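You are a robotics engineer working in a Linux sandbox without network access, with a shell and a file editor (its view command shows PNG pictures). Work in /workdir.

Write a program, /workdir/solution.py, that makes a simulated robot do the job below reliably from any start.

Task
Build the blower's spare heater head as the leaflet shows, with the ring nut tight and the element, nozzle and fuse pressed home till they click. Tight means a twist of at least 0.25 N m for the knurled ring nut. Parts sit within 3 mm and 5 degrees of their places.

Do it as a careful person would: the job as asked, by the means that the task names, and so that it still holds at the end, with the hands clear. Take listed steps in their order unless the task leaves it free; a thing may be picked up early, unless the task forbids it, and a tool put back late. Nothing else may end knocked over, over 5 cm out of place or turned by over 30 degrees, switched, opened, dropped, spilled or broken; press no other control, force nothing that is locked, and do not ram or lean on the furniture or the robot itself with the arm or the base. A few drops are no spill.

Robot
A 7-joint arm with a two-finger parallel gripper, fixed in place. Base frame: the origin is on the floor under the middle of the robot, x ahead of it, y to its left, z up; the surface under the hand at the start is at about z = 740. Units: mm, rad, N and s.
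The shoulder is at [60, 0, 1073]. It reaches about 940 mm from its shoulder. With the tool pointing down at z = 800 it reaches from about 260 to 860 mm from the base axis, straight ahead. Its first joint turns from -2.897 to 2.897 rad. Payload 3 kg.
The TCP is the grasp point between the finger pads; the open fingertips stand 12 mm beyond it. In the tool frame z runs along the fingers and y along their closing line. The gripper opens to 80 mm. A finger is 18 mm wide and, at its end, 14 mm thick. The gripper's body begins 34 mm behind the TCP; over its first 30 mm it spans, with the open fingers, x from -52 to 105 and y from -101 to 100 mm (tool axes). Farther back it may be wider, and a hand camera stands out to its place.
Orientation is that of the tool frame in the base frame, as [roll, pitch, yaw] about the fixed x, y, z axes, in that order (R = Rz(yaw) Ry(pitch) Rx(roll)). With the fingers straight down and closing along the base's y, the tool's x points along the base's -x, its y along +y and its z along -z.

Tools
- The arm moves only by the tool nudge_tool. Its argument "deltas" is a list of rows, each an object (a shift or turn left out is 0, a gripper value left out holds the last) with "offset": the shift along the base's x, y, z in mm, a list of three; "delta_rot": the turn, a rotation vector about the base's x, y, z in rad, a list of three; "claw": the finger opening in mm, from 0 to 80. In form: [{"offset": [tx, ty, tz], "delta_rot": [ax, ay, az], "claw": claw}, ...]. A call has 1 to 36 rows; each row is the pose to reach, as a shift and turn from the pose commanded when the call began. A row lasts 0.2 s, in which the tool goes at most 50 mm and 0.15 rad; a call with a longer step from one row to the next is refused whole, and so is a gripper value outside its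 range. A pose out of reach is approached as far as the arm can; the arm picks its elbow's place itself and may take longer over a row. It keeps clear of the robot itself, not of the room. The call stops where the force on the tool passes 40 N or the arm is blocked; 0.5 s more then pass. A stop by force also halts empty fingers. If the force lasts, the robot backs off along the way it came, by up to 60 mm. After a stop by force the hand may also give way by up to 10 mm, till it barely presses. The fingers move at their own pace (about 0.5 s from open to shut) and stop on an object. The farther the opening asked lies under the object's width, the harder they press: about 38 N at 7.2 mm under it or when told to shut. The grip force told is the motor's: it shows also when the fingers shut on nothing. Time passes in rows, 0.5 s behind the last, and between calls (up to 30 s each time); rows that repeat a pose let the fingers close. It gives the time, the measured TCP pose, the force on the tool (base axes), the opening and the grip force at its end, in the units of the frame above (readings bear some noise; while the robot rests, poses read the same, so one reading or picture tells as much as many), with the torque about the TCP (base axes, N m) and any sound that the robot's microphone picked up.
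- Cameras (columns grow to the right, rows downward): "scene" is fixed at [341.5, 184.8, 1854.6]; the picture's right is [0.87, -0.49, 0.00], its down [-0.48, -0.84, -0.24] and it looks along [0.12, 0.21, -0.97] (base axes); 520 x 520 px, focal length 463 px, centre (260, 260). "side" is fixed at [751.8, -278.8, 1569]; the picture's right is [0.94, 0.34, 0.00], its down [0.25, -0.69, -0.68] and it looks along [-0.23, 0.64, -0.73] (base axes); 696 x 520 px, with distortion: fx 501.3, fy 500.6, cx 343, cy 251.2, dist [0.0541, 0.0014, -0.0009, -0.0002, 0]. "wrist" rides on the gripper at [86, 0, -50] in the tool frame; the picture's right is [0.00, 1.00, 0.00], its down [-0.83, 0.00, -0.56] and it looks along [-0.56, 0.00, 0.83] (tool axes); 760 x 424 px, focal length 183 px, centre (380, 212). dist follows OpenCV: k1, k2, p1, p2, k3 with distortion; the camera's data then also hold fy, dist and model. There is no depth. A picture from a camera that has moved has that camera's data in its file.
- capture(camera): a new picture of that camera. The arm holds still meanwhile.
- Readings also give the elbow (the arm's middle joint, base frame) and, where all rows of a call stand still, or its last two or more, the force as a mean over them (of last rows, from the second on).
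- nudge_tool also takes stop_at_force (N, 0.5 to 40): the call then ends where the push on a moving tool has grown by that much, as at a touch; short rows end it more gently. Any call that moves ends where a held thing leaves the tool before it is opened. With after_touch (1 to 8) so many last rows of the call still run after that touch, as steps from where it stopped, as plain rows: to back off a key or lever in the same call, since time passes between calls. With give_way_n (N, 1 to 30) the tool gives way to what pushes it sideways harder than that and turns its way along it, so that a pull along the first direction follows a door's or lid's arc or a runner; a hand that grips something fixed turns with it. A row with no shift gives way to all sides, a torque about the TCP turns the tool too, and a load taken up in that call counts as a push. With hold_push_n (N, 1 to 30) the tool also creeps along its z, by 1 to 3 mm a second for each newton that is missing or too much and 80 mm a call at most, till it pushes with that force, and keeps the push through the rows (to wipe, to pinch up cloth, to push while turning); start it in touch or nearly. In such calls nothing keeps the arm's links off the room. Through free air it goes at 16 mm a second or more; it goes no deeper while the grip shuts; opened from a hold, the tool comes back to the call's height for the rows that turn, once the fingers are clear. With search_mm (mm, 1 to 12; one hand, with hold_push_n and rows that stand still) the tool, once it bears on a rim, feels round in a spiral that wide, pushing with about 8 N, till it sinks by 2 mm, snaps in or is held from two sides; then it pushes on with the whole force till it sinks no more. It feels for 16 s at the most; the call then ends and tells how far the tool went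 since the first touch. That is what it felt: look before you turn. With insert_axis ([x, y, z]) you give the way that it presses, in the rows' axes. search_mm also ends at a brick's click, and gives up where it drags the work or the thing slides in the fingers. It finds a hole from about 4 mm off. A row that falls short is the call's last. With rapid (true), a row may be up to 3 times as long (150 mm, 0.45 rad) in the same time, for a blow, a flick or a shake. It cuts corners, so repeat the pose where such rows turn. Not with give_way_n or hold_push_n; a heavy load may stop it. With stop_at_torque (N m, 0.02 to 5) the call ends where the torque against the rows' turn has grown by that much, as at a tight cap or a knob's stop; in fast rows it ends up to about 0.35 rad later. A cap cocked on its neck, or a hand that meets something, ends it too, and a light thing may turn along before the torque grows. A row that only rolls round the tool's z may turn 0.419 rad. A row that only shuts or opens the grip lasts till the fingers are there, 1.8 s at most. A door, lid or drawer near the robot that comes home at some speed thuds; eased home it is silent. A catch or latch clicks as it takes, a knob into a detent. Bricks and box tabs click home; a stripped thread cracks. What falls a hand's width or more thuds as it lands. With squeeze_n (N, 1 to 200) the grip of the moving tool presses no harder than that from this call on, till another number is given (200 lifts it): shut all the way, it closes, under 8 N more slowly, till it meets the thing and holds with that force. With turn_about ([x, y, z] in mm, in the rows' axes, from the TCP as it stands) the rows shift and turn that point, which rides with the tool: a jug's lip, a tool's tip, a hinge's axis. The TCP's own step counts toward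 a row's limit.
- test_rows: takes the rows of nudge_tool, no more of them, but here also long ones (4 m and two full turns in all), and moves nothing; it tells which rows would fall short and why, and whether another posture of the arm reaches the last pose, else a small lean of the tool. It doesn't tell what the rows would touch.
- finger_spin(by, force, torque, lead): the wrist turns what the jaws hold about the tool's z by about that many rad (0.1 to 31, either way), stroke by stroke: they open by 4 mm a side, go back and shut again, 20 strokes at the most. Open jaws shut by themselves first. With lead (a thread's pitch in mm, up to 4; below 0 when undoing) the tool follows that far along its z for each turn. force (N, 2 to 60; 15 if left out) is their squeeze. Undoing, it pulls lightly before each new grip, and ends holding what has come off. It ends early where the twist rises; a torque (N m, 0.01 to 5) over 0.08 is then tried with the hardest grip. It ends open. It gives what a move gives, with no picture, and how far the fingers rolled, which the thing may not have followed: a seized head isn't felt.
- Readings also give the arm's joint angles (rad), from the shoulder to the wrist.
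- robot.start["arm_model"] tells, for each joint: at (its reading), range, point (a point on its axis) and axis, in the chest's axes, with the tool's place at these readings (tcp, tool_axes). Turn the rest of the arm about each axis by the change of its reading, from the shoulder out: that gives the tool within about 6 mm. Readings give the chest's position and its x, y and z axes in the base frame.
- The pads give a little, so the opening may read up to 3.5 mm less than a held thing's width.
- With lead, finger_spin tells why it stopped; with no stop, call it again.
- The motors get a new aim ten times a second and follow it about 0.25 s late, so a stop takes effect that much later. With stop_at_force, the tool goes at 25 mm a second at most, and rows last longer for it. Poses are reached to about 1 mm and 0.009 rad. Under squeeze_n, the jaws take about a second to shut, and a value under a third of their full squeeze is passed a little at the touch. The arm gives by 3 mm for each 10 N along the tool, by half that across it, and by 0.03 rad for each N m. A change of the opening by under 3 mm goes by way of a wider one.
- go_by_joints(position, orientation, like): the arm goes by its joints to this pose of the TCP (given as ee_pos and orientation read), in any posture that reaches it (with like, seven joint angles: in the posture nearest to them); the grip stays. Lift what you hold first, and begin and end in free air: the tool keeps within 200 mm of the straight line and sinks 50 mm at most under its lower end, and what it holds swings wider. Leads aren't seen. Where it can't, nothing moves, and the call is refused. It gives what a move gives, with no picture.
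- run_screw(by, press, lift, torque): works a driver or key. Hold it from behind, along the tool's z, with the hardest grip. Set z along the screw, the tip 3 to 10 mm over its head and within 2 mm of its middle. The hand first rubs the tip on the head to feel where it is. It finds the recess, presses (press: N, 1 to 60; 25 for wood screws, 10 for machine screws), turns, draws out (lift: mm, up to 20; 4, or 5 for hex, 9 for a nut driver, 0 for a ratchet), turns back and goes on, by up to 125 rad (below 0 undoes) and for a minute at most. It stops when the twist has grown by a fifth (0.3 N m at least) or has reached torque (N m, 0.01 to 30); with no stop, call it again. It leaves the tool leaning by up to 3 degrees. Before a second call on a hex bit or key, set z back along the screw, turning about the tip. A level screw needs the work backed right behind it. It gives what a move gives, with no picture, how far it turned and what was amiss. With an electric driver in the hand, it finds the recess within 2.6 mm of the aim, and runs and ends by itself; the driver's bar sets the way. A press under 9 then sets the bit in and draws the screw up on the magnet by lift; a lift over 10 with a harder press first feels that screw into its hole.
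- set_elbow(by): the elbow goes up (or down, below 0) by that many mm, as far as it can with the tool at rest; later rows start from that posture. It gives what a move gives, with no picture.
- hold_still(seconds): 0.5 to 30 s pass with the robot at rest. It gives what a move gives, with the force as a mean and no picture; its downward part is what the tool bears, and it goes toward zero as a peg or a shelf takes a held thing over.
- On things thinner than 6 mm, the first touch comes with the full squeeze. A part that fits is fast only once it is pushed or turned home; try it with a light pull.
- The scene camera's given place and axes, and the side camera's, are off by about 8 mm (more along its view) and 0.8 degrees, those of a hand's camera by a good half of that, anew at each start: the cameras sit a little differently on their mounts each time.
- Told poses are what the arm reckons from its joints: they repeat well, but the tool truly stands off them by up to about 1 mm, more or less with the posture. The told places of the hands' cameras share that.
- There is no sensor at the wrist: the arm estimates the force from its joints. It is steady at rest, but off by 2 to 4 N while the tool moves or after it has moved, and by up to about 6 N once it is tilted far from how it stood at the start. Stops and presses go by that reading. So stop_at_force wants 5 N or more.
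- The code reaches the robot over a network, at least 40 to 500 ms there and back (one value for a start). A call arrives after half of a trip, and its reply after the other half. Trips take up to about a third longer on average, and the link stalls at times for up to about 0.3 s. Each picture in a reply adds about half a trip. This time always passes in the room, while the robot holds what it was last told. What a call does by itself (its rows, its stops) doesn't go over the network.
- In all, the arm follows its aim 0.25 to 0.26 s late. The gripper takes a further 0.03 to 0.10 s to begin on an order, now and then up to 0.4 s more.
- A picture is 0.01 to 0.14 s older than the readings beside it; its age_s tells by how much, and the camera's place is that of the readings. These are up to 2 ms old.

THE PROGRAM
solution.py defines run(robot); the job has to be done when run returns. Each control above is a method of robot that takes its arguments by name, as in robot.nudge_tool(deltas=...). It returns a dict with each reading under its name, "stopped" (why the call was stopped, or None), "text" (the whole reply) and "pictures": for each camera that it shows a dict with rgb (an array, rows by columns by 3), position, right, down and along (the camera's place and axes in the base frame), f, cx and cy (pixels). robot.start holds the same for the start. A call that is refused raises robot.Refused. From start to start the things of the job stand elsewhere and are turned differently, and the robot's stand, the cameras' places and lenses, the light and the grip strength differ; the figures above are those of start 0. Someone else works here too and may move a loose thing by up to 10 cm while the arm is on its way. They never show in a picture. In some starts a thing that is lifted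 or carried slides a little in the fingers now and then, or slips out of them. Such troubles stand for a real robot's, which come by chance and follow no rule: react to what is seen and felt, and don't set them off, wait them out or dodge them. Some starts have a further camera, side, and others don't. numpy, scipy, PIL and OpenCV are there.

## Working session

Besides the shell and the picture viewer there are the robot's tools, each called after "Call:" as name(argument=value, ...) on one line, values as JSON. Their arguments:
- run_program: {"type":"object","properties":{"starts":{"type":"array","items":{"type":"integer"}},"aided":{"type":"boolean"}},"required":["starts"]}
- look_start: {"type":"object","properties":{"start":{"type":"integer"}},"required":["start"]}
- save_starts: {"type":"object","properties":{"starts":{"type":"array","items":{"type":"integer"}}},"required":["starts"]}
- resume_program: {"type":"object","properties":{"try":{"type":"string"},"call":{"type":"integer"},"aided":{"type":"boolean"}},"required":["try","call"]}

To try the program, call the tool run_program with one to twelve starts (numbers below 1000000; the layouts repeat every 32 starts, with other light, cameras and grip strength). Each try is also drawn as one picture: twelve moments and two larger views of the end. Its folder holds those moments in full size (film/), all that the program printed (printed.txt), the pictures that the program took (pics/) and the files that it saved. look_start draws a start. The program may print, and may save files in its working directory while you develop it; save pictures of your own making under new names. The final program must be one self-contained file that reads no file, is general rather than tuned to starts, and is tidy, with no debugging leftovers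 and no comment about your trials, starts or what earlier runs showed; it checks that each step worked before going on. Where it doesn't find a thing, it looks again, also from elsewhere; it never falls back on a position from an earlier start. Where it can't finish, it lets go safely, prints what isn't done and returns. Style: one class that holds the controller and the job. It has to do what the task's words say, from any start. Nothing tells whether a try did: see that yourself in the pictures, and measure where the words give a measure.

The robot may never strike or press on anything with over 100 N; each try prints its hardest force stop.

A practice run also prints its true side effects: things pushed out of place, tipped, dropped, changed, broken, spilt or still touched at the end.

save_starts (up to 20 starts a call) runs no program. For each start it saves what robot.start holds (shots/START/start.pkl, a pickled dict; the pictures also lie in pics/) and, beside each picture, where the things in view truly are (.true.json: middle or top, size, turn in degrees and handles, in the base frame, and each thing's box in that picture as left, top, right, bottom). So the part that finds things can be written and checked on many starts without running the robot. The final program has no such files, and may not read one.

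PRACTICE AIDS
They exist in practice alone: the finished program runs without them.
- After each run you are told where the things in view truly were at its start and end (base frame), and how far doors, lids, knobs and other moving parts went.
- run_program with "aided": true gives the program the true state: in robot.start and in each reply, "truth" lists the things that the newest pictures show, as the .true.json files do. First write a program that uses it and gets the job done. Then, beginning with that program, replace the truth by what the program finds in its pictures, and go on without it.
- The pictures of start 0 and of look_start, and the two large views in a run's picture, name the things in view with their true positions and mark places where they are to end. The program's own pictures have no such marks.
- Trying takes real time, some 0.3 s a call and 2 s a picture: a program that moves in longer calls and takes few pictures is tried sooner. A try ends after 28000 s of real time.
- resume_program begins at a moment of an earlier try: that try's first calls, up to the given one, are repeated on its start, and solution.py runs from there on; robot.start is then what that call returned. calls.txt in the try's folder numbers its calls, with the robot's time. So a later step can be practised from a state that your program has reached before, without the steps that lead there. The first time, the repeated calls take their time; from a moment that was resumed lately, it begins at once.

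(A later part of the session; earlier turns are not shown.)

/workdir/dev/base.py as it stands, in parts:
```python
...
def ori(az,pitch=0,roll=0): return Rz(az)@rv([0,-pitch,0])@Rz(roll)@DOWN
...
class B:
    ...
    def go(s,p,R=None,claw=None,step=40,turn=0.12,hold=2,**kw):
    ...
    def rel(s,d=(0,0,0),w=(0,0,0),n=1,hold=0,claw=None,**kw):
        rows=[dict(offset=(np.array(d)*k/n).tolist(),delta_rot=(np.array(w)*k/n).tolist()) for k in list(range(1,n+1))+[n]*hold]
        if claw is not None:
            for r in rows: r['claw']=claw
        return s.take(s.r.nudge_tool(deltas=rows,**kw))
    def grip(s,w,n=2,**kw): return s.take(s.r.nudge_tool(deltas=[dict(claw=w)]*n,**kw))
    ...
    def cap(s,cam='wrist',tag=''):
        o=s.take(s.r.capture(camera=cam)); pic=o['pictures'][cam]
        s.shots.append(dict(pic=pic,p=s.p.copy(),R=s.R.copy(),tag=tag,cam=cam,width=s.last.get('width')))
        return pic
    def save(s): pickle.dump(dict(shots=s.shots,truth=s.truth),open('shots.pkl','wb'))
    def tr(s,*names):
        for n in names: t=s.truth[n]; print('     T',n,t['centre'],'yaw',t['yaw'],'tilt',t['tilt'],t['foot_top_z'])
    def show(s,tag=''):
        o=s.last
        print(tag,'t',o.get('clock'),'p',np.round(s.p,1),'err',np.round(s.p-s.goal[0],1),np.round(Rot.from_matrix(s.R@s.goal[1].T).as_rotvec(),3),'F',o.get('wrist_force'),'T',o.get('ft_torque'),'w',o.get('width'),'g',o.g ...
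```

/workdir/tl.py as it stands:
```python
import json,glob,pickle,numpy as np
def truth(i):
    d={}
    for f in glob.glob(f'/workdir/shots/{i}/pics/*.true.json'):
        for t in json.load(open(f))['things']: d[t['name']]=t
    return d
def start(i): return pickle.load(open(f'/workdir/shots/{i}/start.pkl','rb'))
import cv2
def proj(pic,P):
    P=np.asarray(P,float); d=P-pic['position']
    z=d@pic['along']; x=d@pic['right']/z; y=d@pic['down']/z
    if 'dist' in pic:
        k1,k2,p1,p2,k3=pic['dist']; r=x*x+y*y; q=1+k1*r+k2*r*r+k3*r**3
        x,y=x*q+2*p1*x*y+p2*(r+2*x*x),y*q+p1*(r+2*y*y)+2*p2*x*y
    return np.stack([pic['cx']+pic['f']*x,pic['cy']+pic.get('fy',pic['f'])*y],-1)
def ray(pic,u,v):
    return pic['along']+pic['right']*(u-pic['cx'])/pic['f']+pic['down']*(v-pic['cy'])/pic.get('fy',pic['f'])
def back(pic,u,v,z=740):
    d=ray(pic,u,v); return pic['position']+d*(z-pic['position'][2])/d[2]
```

Call:
resume_program(try="009_start1", call=66, aided=true)

```text
start 1: the program ran to its end; ended at 132 s after 28 calls; force stops 0; side effects: none; picture: runs/010_start1/film.png
truly, at the start (base frame, mm): heater housing middle [549.0, 154.0, 778.0], turned -178.0 degrees; mica sleeve middle [551.0, 264.0, 785.0], turned -81.0 degrees; diffuser disc middle [533.0, 483.0, 755.0], turned 172.0 degrees; ribbed guard middle [508.0, -103.0, 800.0], turned -165.0 degrees; heating element middle [624.0, 360.0, 810.0], turned -82.0 degrees; knurled ring nut middle [589.0, -41.0, 750.0], turned 79.0 degrees; copper nozzle middle [469.0, -295.0, 766.0], turned -73.0 degrees; thermal fuse middle [474.0, 18.0, 760.0], turned -76.0 degrees
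truly, at the end (base frame, mm): heater housing middle [549.0, 154.0, 778.0], turned -178.0 degrees; mica sleeve middle [563.0, 164.0, 849.0], turned 4.0 degrees; diffuser disc middle [563.0, 164.0, 902.0], turned -171.0 degrees; ribbed guard middle [562.0, 164.0, 877.0], turned -136.0 degrees; heating element middle [563.0, 164.0, 853.0], turned 2.0 degrees; knurled ring nut middle [589.0, -41.0, 750.0], turned 79.0 degrees; copper nozzle middle [469.0, -295.0, 766.0], turned -73.0 degrees; thermal fuse middle [474.0, 18.0, 760.0], turned -76.0 degrees; element board middle [572.0, 403.0, 757.0], turned -82.0 degrees; heater leaflet middle [907.0, 351.0, 873.0], turned -85.0 degrees
63.3  164.5 1007. ] F [-0.3, 0.1, -2.2] T [0.0, -0.1, 0.23] [('guard', [564.0, 165.0, 960.0], 0), ('element', [563.0, 164.0, 853.0], 0)]
dn tip [563.56 164.73 895.9 ] p [ 563.4  164.5 1004.3] F [0.4, -0.1, -1.5] T [0.13, -0.06, 0.21] [('guard', [564.0, 165.0, 957.0], 0), ('element', [563.0, 164.0, 853.0], 0)]
dn tip [563.56 164.93 893.  ] p [ 563.4  164.7 1001.4] F [0.1, -0.7, -1.5] T [0.13, -0.1, 0.13] [('guard', [564.0, 165.0, 954.0], 0), ('element', [563.0, 164.0, 853.0], 0)]
dn tip [563.56 164.83 890.8 ] p [563.4 164.6 999.2] F [-0.2, -0.7, -0.2] T [0.24, -0.01, 0.17] [('guard', [564.0, 165.0, 952.0], 0), ('element', [563.0, 164.0, 853.0], 0)]
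   >> ["stopped in row 3: the force on the tool changed by as much as was asked; the commanded pose now lies on the row's line, as far along as the tool got"]
dn tip [564.06 165.03 890.3 ] p [563.9 164.8 998.7] F [0.0, -0.7, -1.3] T [0.17, -0.03, 0.17] [('guard', [564.0, 164.0, 951.0], 1), ('element', [563.0, 164.0, 853.0], 0)]
dn tip [563.66 165.16 876.6 ] p [563.4 164.9 985. ] F [0.5, -0.3, 0.3] T [0.03, 0.05, 0.17] [('guard', [563.0, 165.0, 937.0], 1), ('element', [563.0, 164.0, 853.0], 0)]
dn tip [563.66 165.16 862.8 ] p [563.4 164.9 971.2] F [0.8, 0.8, -0.1] T [0.1, -0.05, 0.26] [('guard', [563.0, 165.0, 924.0], 1), ('element', [563.0, 164.0, 853.0], 0)]
dn tip [564.06 165.46 848.2 ] p [563.8 165.2 956.6] F [1.1, 0.3, -0.1] T [0.0, 0.03, 0.08] [('guard', [563.0, 165.0, 909.0], 1), ('element', [563.0, 164.0, 853.0], 0)]
dn tip [563.86 165.03 834.  ] p [563.7 164.8 942.4] F [0.9, -0.6, -1.1] T [0.12, 0.05, 0.13] [('guard', [563.0, 164.0, 895.0], 1), ('element', [563.0, 164.0, 853.0], 0)]
dn tip [563.86 164.73 820.3 ] p [563.7 164.5 928.7] F [0.4, 0.6, -0.9] T [0.07, -0.02, 0.17] [('guard', [563.0, 164.0, 881.0], 1), ('element', [563.0, 164.0, 853.0], 0)]
   >> ["stopped in row 3: the force on the tool changed by as much as was asked; the commanded pose now lies on the row's line, as far along as the tool got"]
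dn tip [563.96 164.76 816.2 ] p [563.7 164.5 924.6] F [-0.3, 0.7, 1.3] T [0.1, -0.14, 0.23] [('guard', [563.0, 164.0, 877.0], 1), ('element', [563.0, 164.0, 853.0], 0)]
open tip [563.96 164.76 816.2 ] p [563.7 164.5 924.6] F [-0.1, 1.0, 0.9] T [0.1, -0.16, 0.21] [('guard', [562.0, 164.0, 877.0], 0), ('element', [563.0, 164.0, 853.0], 0)]
up tip [563.86 165.16 866.4 ] p [563.6 164.9 974.8] F [1.4, 0.1, -0.7] T [0.16, 0.11, 0.01] [('guard', [562.0, 164.0, 877.0], 0), ('element', [563.0, 164.0, 853.0], 0)]
```

```bash
cd /workdir; head -c 2500 runs/010*/printed.txt
```

```text
0 tip [563.26 164.96 914.3 ] p [ 563.   164.7 1022.7] F [0.2, 0.2, -1.2] T [-0.03, -0.05, 0.14] [('guard', [564.0, 165.0, 975.0], 0), ('element', [563.0, 164.0, 853.0], 0)]
[0.3, 0, 0] tip [564.46 164.56 913.4 ] p [ 564.2  164.3 1021.8] F [0.2, 0.0, -1.0] T [-0.16, -0.08, 0.23] [('guard', [565.0, 164.0, 974.0], 0), ('element', [563.0, 164.0, 853.0], 0)]
[0.3, 0, 0] tip [564.46 164.56 913.5 ] p [ 564.2  164.3 1021.9] F [0.0, 0.1, -1.0] T [-0.15, -0.09, 0.24] [('guard', [565.0, 164.0, 974.0], 0), ('element', [563.0, 164.0, 853.0], 0)]
[0.3, 0, 0] tip [564.46 164.56 913.5 ] p [ 564.2  164.3 1021.9] F [0.1, 0.2, -1.0] T [-0.13, -0.1, 0.24] [('guard', [565.0, 164.0, 974.0], 0), ('element', [563.0, 164.0, 853.0], 0)]
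[-0.3, 0, 0] tip [564.46 164.56 913.5 ] p [ 564.2  164.3 1021.9] F [0.0, 0.2, -1.1] T [-0.11, -0.12, 0.26] [('guard', [565.0, 164.0, 974.0], 0), ('element', [563.0, 164.0, 853.0], 0)]
[-0.3, 0, 0] tip [564.46 164.56 913.5 ] p [ 564.2  164.3 1021.9] F [0.1, 0.3, -1.2] T [-0.13, -0.12, 0.27] [('guard', [565.0, 164.0, 974.0], 0), ('element', [563.0, 164.0, 853.0], 0)]
[-0.3, 0, 0] tip [564.46 164.56 913.5 ] p [ 564.2  164.3 1021.9] F [0.0, 0.4, -1.1] T [-0.14, -0.11, 0.25] [('guard', [565.0, 164.0, 974.0], 0), ('element', [563.0, 164.0, 853.0], 0)]
[0, 0.5, 0] tip [563.46 165.83 913.8 ] p [ 563.3  165.6 1022.2] F [0.3, 0.4, -1.3] T [-0.11, -0.08, 0.2] [('guard', [564.0, 166.0, 975.0], 0), ('element', [563.0, 164.0, 853.0], 0)]
[0, 0.5, 0] tip [563.56 165.76 913.8 ] p [ 563.3  165.5 1022.2] F [0.4, 0.4, -1.5] T [-0.12, -0.1, 0.19] [('guard', [564.0, 166.0, 975.0], 0), ('element', [563.0, 164.0, 853.0], 0)]
[0, -0.5, 0] tip [563.66 165.76 913.8 ] p [ 563.4  165.5 1022.2] F [0.5, 0.2, -1.4] T [-0.1, -0.12, 0.23] [('guard', [564.0, 166.0, 975.0], 0), ('element', [563.0, 164.0, 853.0], 0)]
[0, -0.5, 0] tip [563.36 164.66 913.5 ] p [ 563.1  164.4 1021.9] F [0.5, 0.1, -1.3] T [-0.03, -0.06, 0.2] [('guard', [564.0, 165.0, 974.0], 0), ('element', [563.0, 164.0, 853.0], 0)]
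dn tip [563.36 164.83 911.1 ] p [ 563.2  164.6 1019.5] F [-0.2, 0.4, -1.8] T [0.0, -0.08, 0.15] [('guard', [564.0, 165.0, 972.0], 0), ('element', [563.0, 164.0, 853.0], 0)]
dn tip [563.26 164.63 907.6 ] p [ 563.1  164.4 1016. ] F [-0.3, 0.6, -1.8] T [-0.13, -0.07, 0.24] [('guard', [564.0, 165.0, 968.0], 0), ('element', [563.0, 164.0, 853.0], 0)]
dn tip [563.56 164.76 905.  ] p [ 563.3  164.5 1013.4] F [-0.4, 0.9, -2.0] T [-0.04, -0.15, 0.28] [('guard', [564.0, 165.0, 966.0], 0), ('element', [
```

```bash
cd /workdir; python3 -c "
from tl import *
from scipy.spatial.transform import Rotation as Rot
L=[]
for i in range(32):
    s=start(i); pic=s['pictures']['side']; p=np.array(s['ee_pos']); R=Rot.from_euler('xyz',s['orientation']).as_matrix()
    d=R.T@(p-R[:,2]*60-pic['position']); n=np.linalg.norm(d); uv=proj(pic,p-R[:,2]*60)
    if 40<uv[0]<650 and 50<uv[1]<480: L.append((abs(d[1])/n,abs(d[0])/n,i,n,pic['f']/n))
L.sort(reverse=True); print(np.round(L,2))
def rect(i,ax):
    s=start(i); pic=s['pictures']['side']; p=np.array(s['ee_pos']); R=Rot.from_euler('xyz',s['orientation']).as_matrix()
    k=2;U,Z=np.meshgrid(np.arange(-120,140,1/k),np.arange(-300,40,1/k))
    uv=proj(pic,p+U[...,None]*R[:,ax]+Z[...,None]*R[:,2]).astype(np.float32)
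    im=cv2.remap(pic['rgb'][:,:,::-1].copy(),uv[...,0],uv[...,1],cv2.INTER_CUBIC)
    for a in range(-120,140,20):
        for z in range(-300,40,20): cv2.circle(im,((a+120)*k,(z+300)*k),1,(0,0,255) if a==0 or z==0 or z%100==0 else (0,160,0),-1)
    cv2.putText(im,str(i),(5,25),0,0.8,(0,255,255),2)
    return im
cv2.imwrite('v/a.png',np.hstack([rect(l[2],0) for l in L[:4]]))
"
```

```text
[[9.30000e-01 6.00000e-02 7.00000e+00 8.28930e+02 6.20000e-01]
 [9.00000e-01 1.80000e-01 2.60000e+01 1.15012e+03 5.10000e-01]
 [8.80000e-01 3.50000e-01 3.00000e+01 9.59960e+02 6.90000e-01]
 [8.70000e-01 1.40000e-01 2.00000e+00 1.69139e+03 4.20000e-01]
 [8.60000e-01 2.40000e-01 2.70000e+01 1.77700e+03 4.00000e-01]
 [8.40000e-01 2.40000e-01 2.90000e+01 1.47400e+03 4.80000e-01]
 [8.30000e-01 1.40000e-01 2.40000e+01 9.12560e+02 7.10000e-01]
 [8.10000e-01 3.00000e-01 1.30000e+01 9.25180e+02 6.70000e-01]
 [8.00000e-01 2.00000e-01 2.20000e+01 1.36725e+03 5.20000e-01]
 [7.80000e-01 4.30000e-01 2.30000e+01 9.48180e+02 6.10000e-01]
 [7.50000e-01 4.40000e-01 4.00000e+00 1.70458e+03 4.20000e-01]
 [7.40000e-01 4.90000e-01 1.10000e+01 7.11150e+02 8.00000e-01]
 [7.40000e-01 1.00000e-01 1.00000e+00 1.19412e+03 5.90000e-01]
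 [7.40000e-01 2.50000e-01 1.40000e+01 1.80113e+03 4.00000e-01]
 [7.40000e-01 1.00000e-02 2.10000e+01 6.63990e+02 9.40000e-01]
 [7.40000e-01 5.00000e-01 2.50000e+01 9.78050e+02 5.80000e-01]
 [7.20000e-01 4.70000e-01 2.80000e+01 1.35573e+03 4.60000e-01]
 [7.20000e-01 5.00000e-01 1.50000e+01 8.80470e+02 6.00000e-01]
 [7.10000e-01 2.50000e-01 6.00000e+00 1.26947e+03 5.60000e-01]
 [6.30000e-01 3.30000e-01 1.00000e+01 1.27800e+03 5.50000e-01]
 [6.00000e-01 2.80000e-01 9.00000e+00 1.46246e+03 4.90000e-01]
 [6.00000e-01 3.70000e-01 1.80000e+01 1.22759e+03 5.80000e-01]
 [5.40000e-01 5.20000e-01 0.00000e+00 6.72610e+02 7.50000e-01]
 [5.40000e-01 5.30000e-01 2.00000e+01 8.10960e+02 6.40000e-01]
 [5.00000e-01 4.60000e-01 1.20000e+01 1.05297e+03 5.90000e-01]
 [4.50000e-01 4.30000e-01 1.60000e+01 4.95910e+02 1.02000e+00]
 [4.30000e-01 5.60000e-01 1.90000e+01 7.76360e+02 8.20000e-01]
 [2.20000e-01 7.30000e-01 3.00000e+00 8.24040e+02 6.90000e-01]
 [1.60000e-01 3.10000e-01 5.00000e+00 1.23050e+03 5.80000e-01]
 [1.60000e-01 5.50000e-01 3.10000e+01 6.78870e+02 9.20000e-01]]
```

View /workdir/v/a.png

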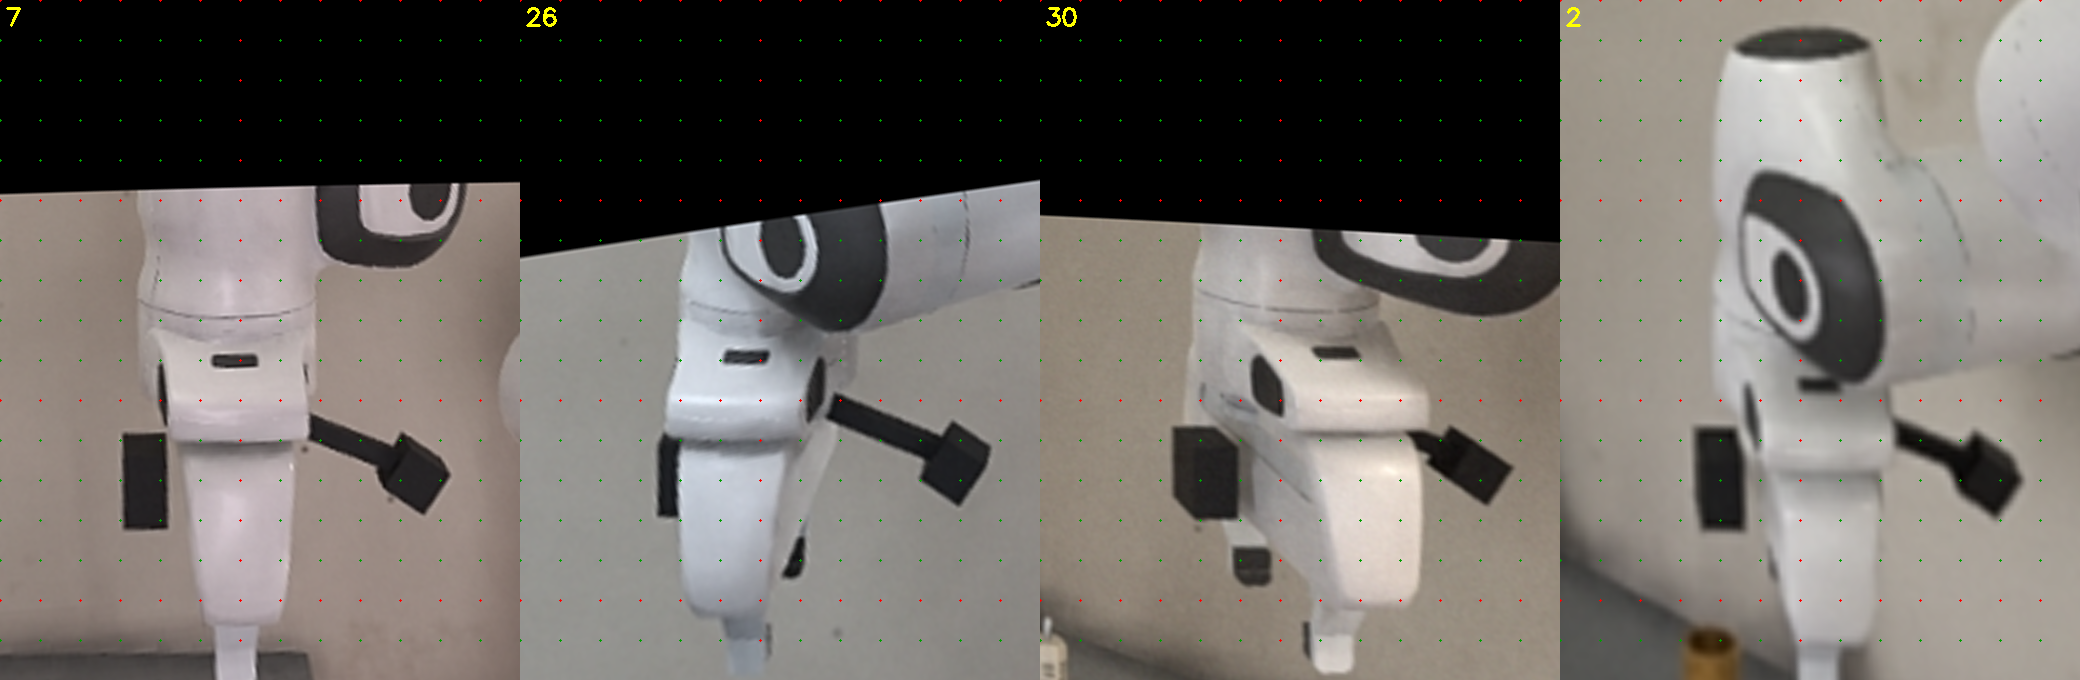

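```bash
cd /workdir; tail -2 runs/010*/calls.txt; cat > dev/e7.py <<'E'
def run(robot):
    b=B(robot); T=b.truth
    def J(): print('     J',b.last['joint angles'],b.last['elbow'])
    H=np.array([563.5,164.4,0])
    b.go([563,100,1020],hold=0)
    th=np.radians(50)
    R=ori(0,-th)
    c=np.array(T['nut']['centre'])
    b.go([c[0]+3,c[1],900],R,claw=80); J()
    c=np.array(T['nut']['centre'])
    b.go([c[0]+4,c[1],790],R); b.go([c[0]+4,c[1],757],R,step=5,stop_at_force=6); b.show('at nut'); J(); b.cap(tag='at nut')
    b.grip(0); b.show('gripped'); b.tr('nut'); b.cap(tag='gripped')
    b.go([c[0],c[1],990],R); b.tr('nut'); b.show('up')
    b.go(H+[4,0,990],R); b.go(H+[4,0,958],R); b.show('over'); b.tr('nut','guard'); b.cap(tag='over'); J()
    b.rel([0,0,-24],n=20,stop_at_force=5); b.show('in'); b.tr('nut','guard')
    b.rel([0,0,-30],n=25,stop_at_force=5); b.show('in'); b.tr('nut','guard'); b.cap(tag='in'); b.cap('side')
    b.grip(72); b.show('open'); b.tr('nut','guard','element'); 
    b.rel(-R[:,2]*60,n=3); b.cap(tag='after')
    b.go(H+[60,120,960],ori(1.0,-th),claw=80); J()
    th=np.radians(78)
    def pose(beta,back,z): 
        return H+[np.cos(beta)*back,np.sin(beta)*back,z],ori(beta,-th)
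    b.go(*pose(1.9,110,900)); b.show(); J()
    b.go(*pose(1.9,70,830)); b.show(); J(); b.cap(tag='side')
    for beta in (2.2,2.5,2.8,2.5,2.0,1.5,1.0,1.5,2.0,2.6):
        b.go(*pose(beta,70,830),hold=0); b.show(str(beta)); J()
    b.cap(tag='side'); b.cap('side')
    b.save()
E
cat dev/base.py dev/e7.py > solution.py
```

```text
93 131.6 s nudge_tool
94 131.9 s capture
```

Call:
resume_program(try="010_start1", call=94, aided=true)

```text
start 1: the program ran to its end; ended at 197 s after 34 calls; force stops 0; side effects: none; picture: runs/011_start1/film.png
truly, at the start (base frame, mm): heater housing middle [549.0, 154.0, 778.0], turned -178.0 degrees; mica sleeve middle [551.0, 264.0, 785.0], turned -81.0 degrees; diffuser disc middle [533.0, 483.0, 755.0], turned 172.0 degrees; ribbed guard middle [508.0, -103.0, 800.0], turned -165.0 degrees; heating element middle [624.0, 360.0, 810.0], turned -82.0 degrees; knurled ring nut middle [589.0, -41.0, 750.0], turned 79.0 degrees; copper nozzle middle [469.0, -295.0, 766.0], turned -73.0 degrees; thermal fuse middle [474.0, 18.0, 760.0], turned -76.0 degrees
truly, at the end (base frame, mm): heater housing middle [549.0, 154.0, 778.0], turned -178.0 degrees; diffuser disc middle [563.0, 164.0, 902.0], turned -171.0 degrees; ribbed guard middle [563.0, 164.0, 877.0], turned -136.0 degrees; knurled ring nut middle [563.0, 164.0, 820.0], turned 73.0 degrees; copper nozzle middle [469.0, -295.0, 766.0], turned -73.0 degrees; thermal fuse middle [474.0, 18.0, 760.0], turned -76.0 degrees; element board middle [572.0, 403.0, 757.0], turned -82.0 degrees; heater leaflet middle [907.0, 351.0, 873.0], turned -85.0 degrees
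19, 1.799, -1.063, 1.766, -0.543] [242.0, 188.9, 1266.9]
 t 172.2 p [541.1 231.  829.5] err [ 0.2  0.4 -0.5] [ 0.003  0.    -0.002] F [-0.5, 3.3, 3.7] T [0.67, 0.22, 0.01] w 80.0 g 0.1
     J [0.726, 0.791, 0.084, 1.813, -1.101, 1.656, -0.456] [267.1, 193.1, 1236.8]
2.2 t 174.3 p [522.6 221.1 830.1] err [0.3 0.1 0.1] [-0.004 -0.001 -0.005] F [-0.2, 4.7, 1.8] T [0.37, 0.3, -0.39] w 80.0 g 0.0
     J [0.747, 0.651, 0.08, 2.096, -1.34, 1.496, -0.382] [244.0, 179.0, 1273.9]
2.5 t 176.3 p [507.  206.3 829.6] err [-0.4  0.  -0.4] [0.007 0.004 0.003] F [1.1, 3.6, 1.3] T [0.36, 0.29, -0.49] w 80.0 g 0.0
     J [0.749, 0.525, 0.056, 2.347, -1.651, 1.353, -0.274] [225.0, 160.1, 1305.0]
2.8 t 178.1 p [497.9 187.7 830.4] err [ 0.4 -0.1  0.4] [ 0.001 -0.004 -0.005] F [0.5, 4.3, 0.0] T [0.06, 0.1, -0.54] w 80.0 g 0.1
     J [0.74, 0.44, 0.002, 2.541, -2.019, 1.292, -0.145] [214.0, 141.1, 1324.1]
2.5 t 180.0 p [507.1 206.1 829.8] err [-0.3 -0.2 -0.2] [-0.005 -0.001  0.001] F [0.2, 4.2, 1.2] T [0.14, 0.06, -0.4] w 80.0 g 0.0
     J [0.752, 0.531, 0.054, 2.344, -1.649, 1.365, -0.278] [226.2, 160.9, 1303.9]
2.0 t 182.7 p [535.  228.4 830.1] err [0.6 0.3 0.1] [0.005 0.004 0.006] F [1.3, 3.1, 2.9] T [0.58, 0.26, -0.29] w 80.0 g 0.1
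     J [0.737, 0.735, 0.08, 1.92, -1.178, 1.587, -0.438] [258.2, 188.2, 1252.1]
1.5 t 185.3 p [568.3 233.9 829.9] err [-0.2 -0.3 -0.1] [-0.006 -0.004 -0.004] F [0.6, 2.1, 6.3] T [0.94, 0.09, 0.05] w 80.0 g 0.1
     J [0.7, 1.028, 0.038, 1.347, -0.834, 1.932, -0.522] [297.9, 204.1, 1166.1]
   >> ['out of reach, approached as far as the arm can: row 10 (row 10: the arm is stretched; short by 7.0 mm and 0.087 rad)']
1.0 t 188.0 p [594.4 225.1 829.9] err [-6.9  1.8 -0.1] [ 0.026 -0.004  0.082] F [1.5, 0.5, 4.7] T [0.92, -0.2, -0.09] w 80.0 g 0.0
     J [0.642, 1.508, -0.077, 0.442, -0.607, 2.375, -0.665] [320.1, 187.1, 1011.0]
1.5 t 190.5 p [568.3 234.9 830.4] err [-0.2  0.7  0.4] [0.002 0.004 0.005] F [2.1, 2.1, 3.8] T [0.91, 0.02, -0.16] w 80.0 g 0.1
     J [0.726, 1.018, 0.002, 1.361, -0.813, 1.908, -0.541] [293.1, 208.0, 1169.0]
2.0 t 193.1 p [533.7 228.  829.8] err [-0.7 -0.1 -0.2] [-0.002 -0.002 -0.003] F [0.9, 3.0, 2.9] T [0.72, 0.01, -0.07] w 80.0 g 0.2
     J [0.817, 0.738, -0.003, 1.916, -1.134, 1.559, -0.447] [248.1, 199.0, 1251.0]
2.6 t 196.2 p [503.3 200.3 829.2] err [-0.2 -0.2 -0.8] [ 0.004  0.006 -0.004] F [0.2, 4.0, -0.3] T [0.24, 0.14, -0.43] w 80.0 g 0.0
     J [0.84, 0.496, -0.049, 2.412, -1.74, 1.286, -0.232] [211.9, 163.1, 1312.0]
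```

```bash
cd /workdir; ls; ls runs dev; cat dev/base.py; cat dev/e7.py; cat runs/011_start1/printed.txt | head -80; tail -20 runs/011_start1/calls.txt
```

```text
dev
mont.py
pics
runs
shots
solution.py
start0
tl.py
v
dev:
base.py
cal.py
e1.py
e2.py
e3.py
e4.py
e5.py
e6.py
e7.py
m1.py
m2.py
m3.py
x007.npy

runs:
003_start2
004_start1
005_start11
006_start8
007_start8
008_start1
009_start1
010_start1
011_start1
import numpy as np, cv2, pickle, time
from scipy.spatial.transform import Rotation as Rot
DOWN=np.diag([-1.,1,-1])
def Rz(a): return Rot.from_rotvec([0,0,a]).as_matrix()
def rv(v): return Rot.from_rotvec(v).as_matrix()
def ori(az,pitch=0,roll=0): return Rz(az)@rv([0,-pitch,0])@Rz(roll)@DOWN
def split(R,p):
    z=R[:,2]; ax=np.cross([0,0,-1.],z); n=np.linalg.norm(ax)
    sw=ax/max(n,1e-9)*np.arctan2(n,-z[2]); M=rv(-sw)@R@DOWN
    az=np.arctan2(p[1],p[0]-60); psi=np.arctan2(M[1,0],M[0,0])
    return sw,az+(psi-az+2.36)%(2*np.pi)-2.36
STD=('clock','ee_pos','orientation','wrist_force','ft_torque','width','gripper_force','joint angles','elbow','joints allow','chest ','mean force','stops so far')
class B:
    def __init__(s,robot):
        s.r=robot; s.last=robot.start; s.truth={}
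        s.take(robot.start); s.shots=[]; s.goal=s.p,s.R
    def take(s,o):
        if 'ee_pos' in o:
            s.last=o
            s.p=np.array(o['ee_pos'],float); s.R=Rot.from_euler('xyz',o['orientation']).as_matrix()
            ex=[l for l in o['text'].split('\n') if not l.startswith(STD)]
            if ex: print('   >>',ex)
        for t in o.get('truth',[]) or []: s.truth[t['name'].split()[-1]]=t
        return o
    def rows(s,p,R,step=40,turn=0.12):
        d=np.array(p)-s.p; s0,a0=split(s.R,s.p); s1,a1=split(R,p)
        n=int(max(1,np.ceil(np.linalg.norm(d)/step),np.ceil((np.linalg.norm(s1-s0)+abs(a1-a0))/turn)))
        return [dict(offset=(d*t).tolist(),delta_rot=Rot.from_matrix(rv(s0+(s1-s0)*t)@Rz(a0+(a1-a0)*t)@DOWN@s.R.T).as_rotvec().tolist()) for t in np.arange(1,n+1)/n]
    def go(s,p,R=None,claw=None,step=40,turn=0.12,hold=2,**kw):
        R=s.R if R is None else R; p=np.array(p,float); s.goal=p,R
        for _ in range(4):
            rows=s.rows(p,R,step,turn); rows+= [dict(rows[-1]) for _ in range(hold)]
            if claw is not None:
                for r in rows: r['claw']=claw
            o=s.take(s.r.nudge_tool(deltas=rows[:36],**kw))
            if len(rows)<=36 or o['stopped']: break
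        return o
    def rel(s,d=(0,0,0),w=(0,0,0),n=1,hold=0,claw=None,**kw):
        rows=[dict(offset=(np.array(d)*k/n).tolist(),delta_rot=(np.array(w)*k/n).tolist()) for k in list(range(1,n+1))+[n]*hold]
        if claw is not None:
            for r in rows: r['claw']=claw
        return s.take(s.r.nudge_tool(deltas=rows,**kw))
    def grip(s,w,n=2,**kw): return s.take(s.r.nudge_tool(deltas=[dict(claw=w)]*n,**kw))
    def still(s,t=0.6): return s.take(s.r.hold_still(seconds=t))
    def cap(s,cam='wrist',tag=''):
        o=s.take(s.r.capture(camera=cam)); pic=o['pictures'][cam]
        s.shots.append(dict(pic=pic,p=s.p.copy(),R=s.R.copy(),tag=tag,cam=cam,width=s.last.get('width')))
        return pic
    def save(s): pickle.dump(dict(shots=s.shots,truth=s.truth),open('shots.pkl','wb'))
    def tr(s,*names):
        for n in names: t=s.truth[n]; print('     T',n,t['centre'],'yaw',t['yaw'],'tilt',t['tilt'],t['foot_top_z'])
    def show(s,tag=''):
        o=s.last
        print(tag,'t',o.get('clock'),'p',np.round(s.p,1),'err',np.round(s.p-s.goal[0],1),np.round(Rot.from_matrix(s.R@s.goal[1].T).as_rotvec(),3),'F',o.get('wrist_force'),'T',o.get('ft_torque'),'w',o.get('width'),'g',o.get('gripper_force'))
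def run(robot):
    b=B(robot); T=b.truth
    def J(): print('     J',b.last['joint angles'],b.last['elbow'])
    H=np.array([563.5,164.4,0])
    b.go([563,100,1020],hold=0)
    th=np.radians(50)
    R=ori(0,-th)
    c=np.array(T['nut']['centre'])
    b.go([c[0]+3,c[1],900],R,claw=80); J()
    c=np.array(T['nut']['centre'])
    b.go([c[0]+4,c[1],790],R); b.go([c[0]+4,c[1],757],R,step=5,stop_at_force=6); b.show('at nut'); J(); b.cap(tag='at nut')
    b.grip(0); b.show('gripped'); b.tr('nut'); b.cap(tag='gripped')
    b.go([c[0],c[1],990],R); b.tr('nut'); b.show('up')
    b.go(H+[4,0,990],R); b.go(H+[4,0,958],R); b.show('over'); b.tr('nut','guard'); b.cap(tag='over'); J()
    b.rel([0,0,-24],n=20,stop_at_force=5); b.show('in'); b.tr('nut','guard')
    b.rel([0,0,-30],n=25,stop_at_force=5); b.show('in'); b.tr('nut','guard'); b.cap(tag='in'); b.cap('side')
    b.grip(72); b.show('open'); b.tr('nut','guard','element'); 
    b.rel(-R[:,2]*60,n=3); b.cap(tag='after')
    b.go(H+[60,120,960],ori(1.0,-th),claw=80); J()
    th=np.radians(78)
    def pose(beta,back,z): 
        return H+[np.cos(beta)*back,np.sin(beta)*back,z],ori(beta,-th)
    b.go(*pose(1.9,110,900)); b.show(); J()
    b.go(*pose(1.9,70,830)); b.show(); J(); b.cap(tag='side')
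    for beta in (2.2,2.5,2.8,2.5,2.0,1.5,1.0,1.5,2.0,2.6):
        b.go(*pose(beta,70,830),hold=0); b.show(str(beta)); J()
    b.cap(tag='side'); b.cap('side')
    b.save()
   >> ['taken']
     J [0.005, 0.735, -0.079, 1.449, -0.012, 1.831, -0.07] [332.9, -4.8, 1252.0]
at nut t 140.3 p [593.4 -40.9 756.7] err [ 0.4  0.1 -0.3] [-0.001 -0.004 -0.002] F [0.8, -2.1, 3.0] T [0.44, -0.15, -0.07] w 80.0 g 0.0
     J [-0.009, 0.993, -0.065, 1.382, 0.002, 1.634, -0.068] [369.8, -8.0, 1176.0]
gripped t 142.1 p [593.4 -41.  756.8] err [ 0.4  0.  -0.2] [-0.001 -0.006 -0.002] F [0.7, -2.0, 2.8] T [0.41, -0.16, -0.07] w 56.3 g 33.1
     T nut [589.0, -41.0, 751.0] yaw 79.0 tilt 0 [740.0, 761.0]
     T nut [583.0, -41.0, 984.0] yaw 79.0 tilt 0 [974.0, 995.0]
up t 144.6 p [588.6 -40.8 990.9] err [-0.4  0.2  0.9] [0.002 0.003 0.004] F [1.4, -1.6, 2.9] T [0.45, -0.25, 0.0] w 56.3 g 32.6
over t 148.1 p [567.7 164.5 958.4] err [0.2 0.1 0.4] [-0.     0.001 -0.001] F [1.1, -1.5, 1.9] T [0.36, -0.06, -0.03] w 56.3 g 32.6
     T nut [563.0, 164.0, 952.0] yaw 79.0 tilt 0 [941.0, 963.0]
     T guard [562.0, 164.0, 877.0] yaw -136.0 tilt 0 [816.0, 937.0]
     J [0.199, 0.639, 0.045, 1.457, 0.173, 1.899, 0.23] [308.9, 54.1, 1278.0]
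in t 153.0 p [567.4 164.4 934.6] err [ -0.1   0.  -23.4] [-0.     0.001 -0.001] F [1.5, -1.8, 1.8] T [0.22, -0.16, 0.12] w 56.3 g 33.2
     T nut [563.0, 164.0, 928.0] yaw 79.0 tilt 0 [917.0, 939.0]
     T guard [562.0, 164.0, 877.0] yaw -136.0 tilt 0 [816.0, 937.0]
in t 158.6 p [567.5 164.4 903.8] err [  0.    0.  -54.2] [-0.     0.001 -0.001] F [0.6, -0.8, 2.7] T [0.26, -0.17, 0.16] w 56.3 g 33.1
     T nut [563.0, 164.0, 898.0] yaw 79.0 tilt 0 [887.0, 908.0]
     T guard [562.0, 164.0, 877.0] yaw -136.0 tilt 0 [816.0, 937.0]
open t 160.3 p [567.6 164.4 904. ] err [  0.1   0.  -54. ] [-0.     0.001 -0.001] F [0.6, -0.7, 2.8] T [0.22, -0.14, 0.12] w 72.2 g 0.1
     T nut [563.0, 164.0, 820.0] yaw 73.0 tilt 0 [810.0, 831.0]
     T guard [563.0, 164.0, 877.0] yaw -136.0 tilt 0 [816.0, 937.0]
     T element [563.0, 164.0, 853.0] yaw 2.0 tilt 0 [794.0, 912.0]
     J [0.557, 1.061, 0.093, 0.726, -0.436, 2.157, -0.457] [323.8, 173.1, 1155.0]
 t 170.5 p [527.7 268.4 900.7] err [-0.2 -0.1  0.7] [-0.005  0.002  0.002] F [0.2, 2.1, 3.6] T [0.83, 0.17, -0.04] w 80.0 g 0.1
     J [0.77, 0.681, 0.119, 1.799, -1.063, 1.766, -0.543] [242.0, 188.9, 1266.9]
 t 172.2 p [541.1 231.  829.5] err [ 0.2  0.4 -0.5] [ 0.003  0.    -0.002] F [-0.5, 3.3, 3.7] T [0.67, 0.22, 0.01] w 80.0 g 0.1
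     J [0.726, 0.791, 0.084, 1.813, -1.101, 1.656, -0.456] [267.1, 193.1, 1236.8]
2.2 t 174.3 p [522.6 221.1 830.1] err [0.3 0.1 0.1] [-0.004 -0.001 -0.005] F [-0.2, 4.7, 1.8] T [0.37, 0.3, -0.39] w 80.0 g 0.0
     J [0.747, 0.651, 0.08, 2.096, -1.34, 1.496, -0.382] [244.0, 179.0, 1273.9]
2.5 t 176.3 p [507.  206.3 829.6] err [-0.4  0.  -0.4] [0.007 0.004 0.003] F [1.1, 3.6, 1.3] T [0.36, 0.29, -0.49] w 80.0 g 0.0
     J [0.749, 0.525, 0.056, 2.347, -1.651, 1.353, -0.274] [225.0, 160.1, 1305.0]
2.8 t 178.1 p [497.9 187.7 830.4] err [ 0.4 -0.1  0.4] [ 0.001 -0.004 -0.005] F [0.5, 4.3, 0.0] T [0.06, 0.1, -0.54] w 80.0 g 0.1
     J [0.74, 0.44, 0.002, 2.541, -2.019, 1.292, -0.145] [214.0, 141.1, 1324.1]
2.5 t 180.0 p [507.1 206.1 829.8] err [-0.3 -0.2 -0.2] [-0.005 -0.001  0.001] F [0.2, 4.2, 1.2] T [0.14, 0.06, -0.4] w 80.0 g 0.0
     J [0.752, 0.531, 0.054, 2.344, -1.649, 1.365, -0.278] [226.2, 160.9, 1303.9]
2.0 t 182.7 p [535.  228.4 830.1] err [0.6 0.3 0.1] [0.005 0.004 0.006] F [1.3, 3.1, 2.9] T [0.58, 0.26, -0.29] w 80.0 g 0.1
     J [0.737, 0.735, 0.08, 1.92, -1.178, 1.587, -0.438] [258.2, 188.2, 1252.1]
1.5 t 185.3 p [568.3 233.9 829.9] err [-0.2 -0.3 -0.1] [-0.006 -0.004 -0.004] F [0.6, 2.1, 6.3] T [0.94, 0.09, 0.05] w 80.0 g 0.1
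     J [0.7, 1.028, 0.038, 1.347, -0.834, 1.932, -0.522] [297.9, 204.1, 1166.1]
   >> ['out of reach, approached as far as the arm can: row 10 (row 10: the arm is stretched; short by 7.0 mm and 0.087 rad)']
1.0 t 188.0 p [594.4 225.1 829.9] err [-6.9  1.8 -0.1] [ 0.026 -0.004  0.082] F [1.5, 0.5, 4.7] T [0.92, -0.2, -0.09] w 80.0 g 0.0
     J [0.642, 1.508, -0.077, 0.442, -0.607, 2.375, -0.665] [320.1, 187.1, 1011.0]
1.5 t 190.5 p [568.3 234.9 830.4] err [-0.2  0.7  0.4] [0.002 0.004 0.005] F [2.1, 2.1, 3.8] T [0.91, 0.02, -0.16] w 80.0 g 0.1
     J [0.726, 1.018, 0.002, 1.361, -0.813, 1.908, -0.541] [293.1, 208.0, 1169.0]
2.0 t 193.1 p [533.7 228.  829.8] err [-0.7 -0.1 -0.2] [-0.002 -0.002 -0.003] F [0.9, 3.0, 2.9] T [0.72, 0.01, -0.07] w 80.0 g 0.2
     J [0.817, 0.738, -0.003, 1.916, -1.134, 1.559, -0.447] [248.1, 199.0, 1251.0]
2.6 t 196.2 p [503.3 200.3 829.2] err [-0.2 -0.2 -0.8] [ 0.004  0.006 -0.004] F [0.2, 4.0, -0.3] T [0.24, 0.14, -0.43] w 80.0 g 0.0
     J [0.84, 0.496, -0.049, 2.412, -1.74, 1.286, -0.232] [211.9, 163.1, 1312.0]
109 159.0 s capture
110 160.3 s nudge_tool
111 161.6 s nudge_tool
112 161.8 s capture
113 166.1 s nudge_tool
114 170.5 s nudge_tool
115 172.2 s nudge_tool
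116 172.3 s capture
117 174.3 s nudge_tool
118 176.3 s nudge_tool
119 178.1 s nudge_tool
120 180.0 s nudge_tool
121 182.7 s nudge_tool
122 185.3 s nudge_tool
123 188.0 s nudge_tool
124 190.5 s nudge_tool
125 193.1 s nudge_tool
126 196.2 s nudge_tool
127 196.3 s capture
128 196.6 s capture
```

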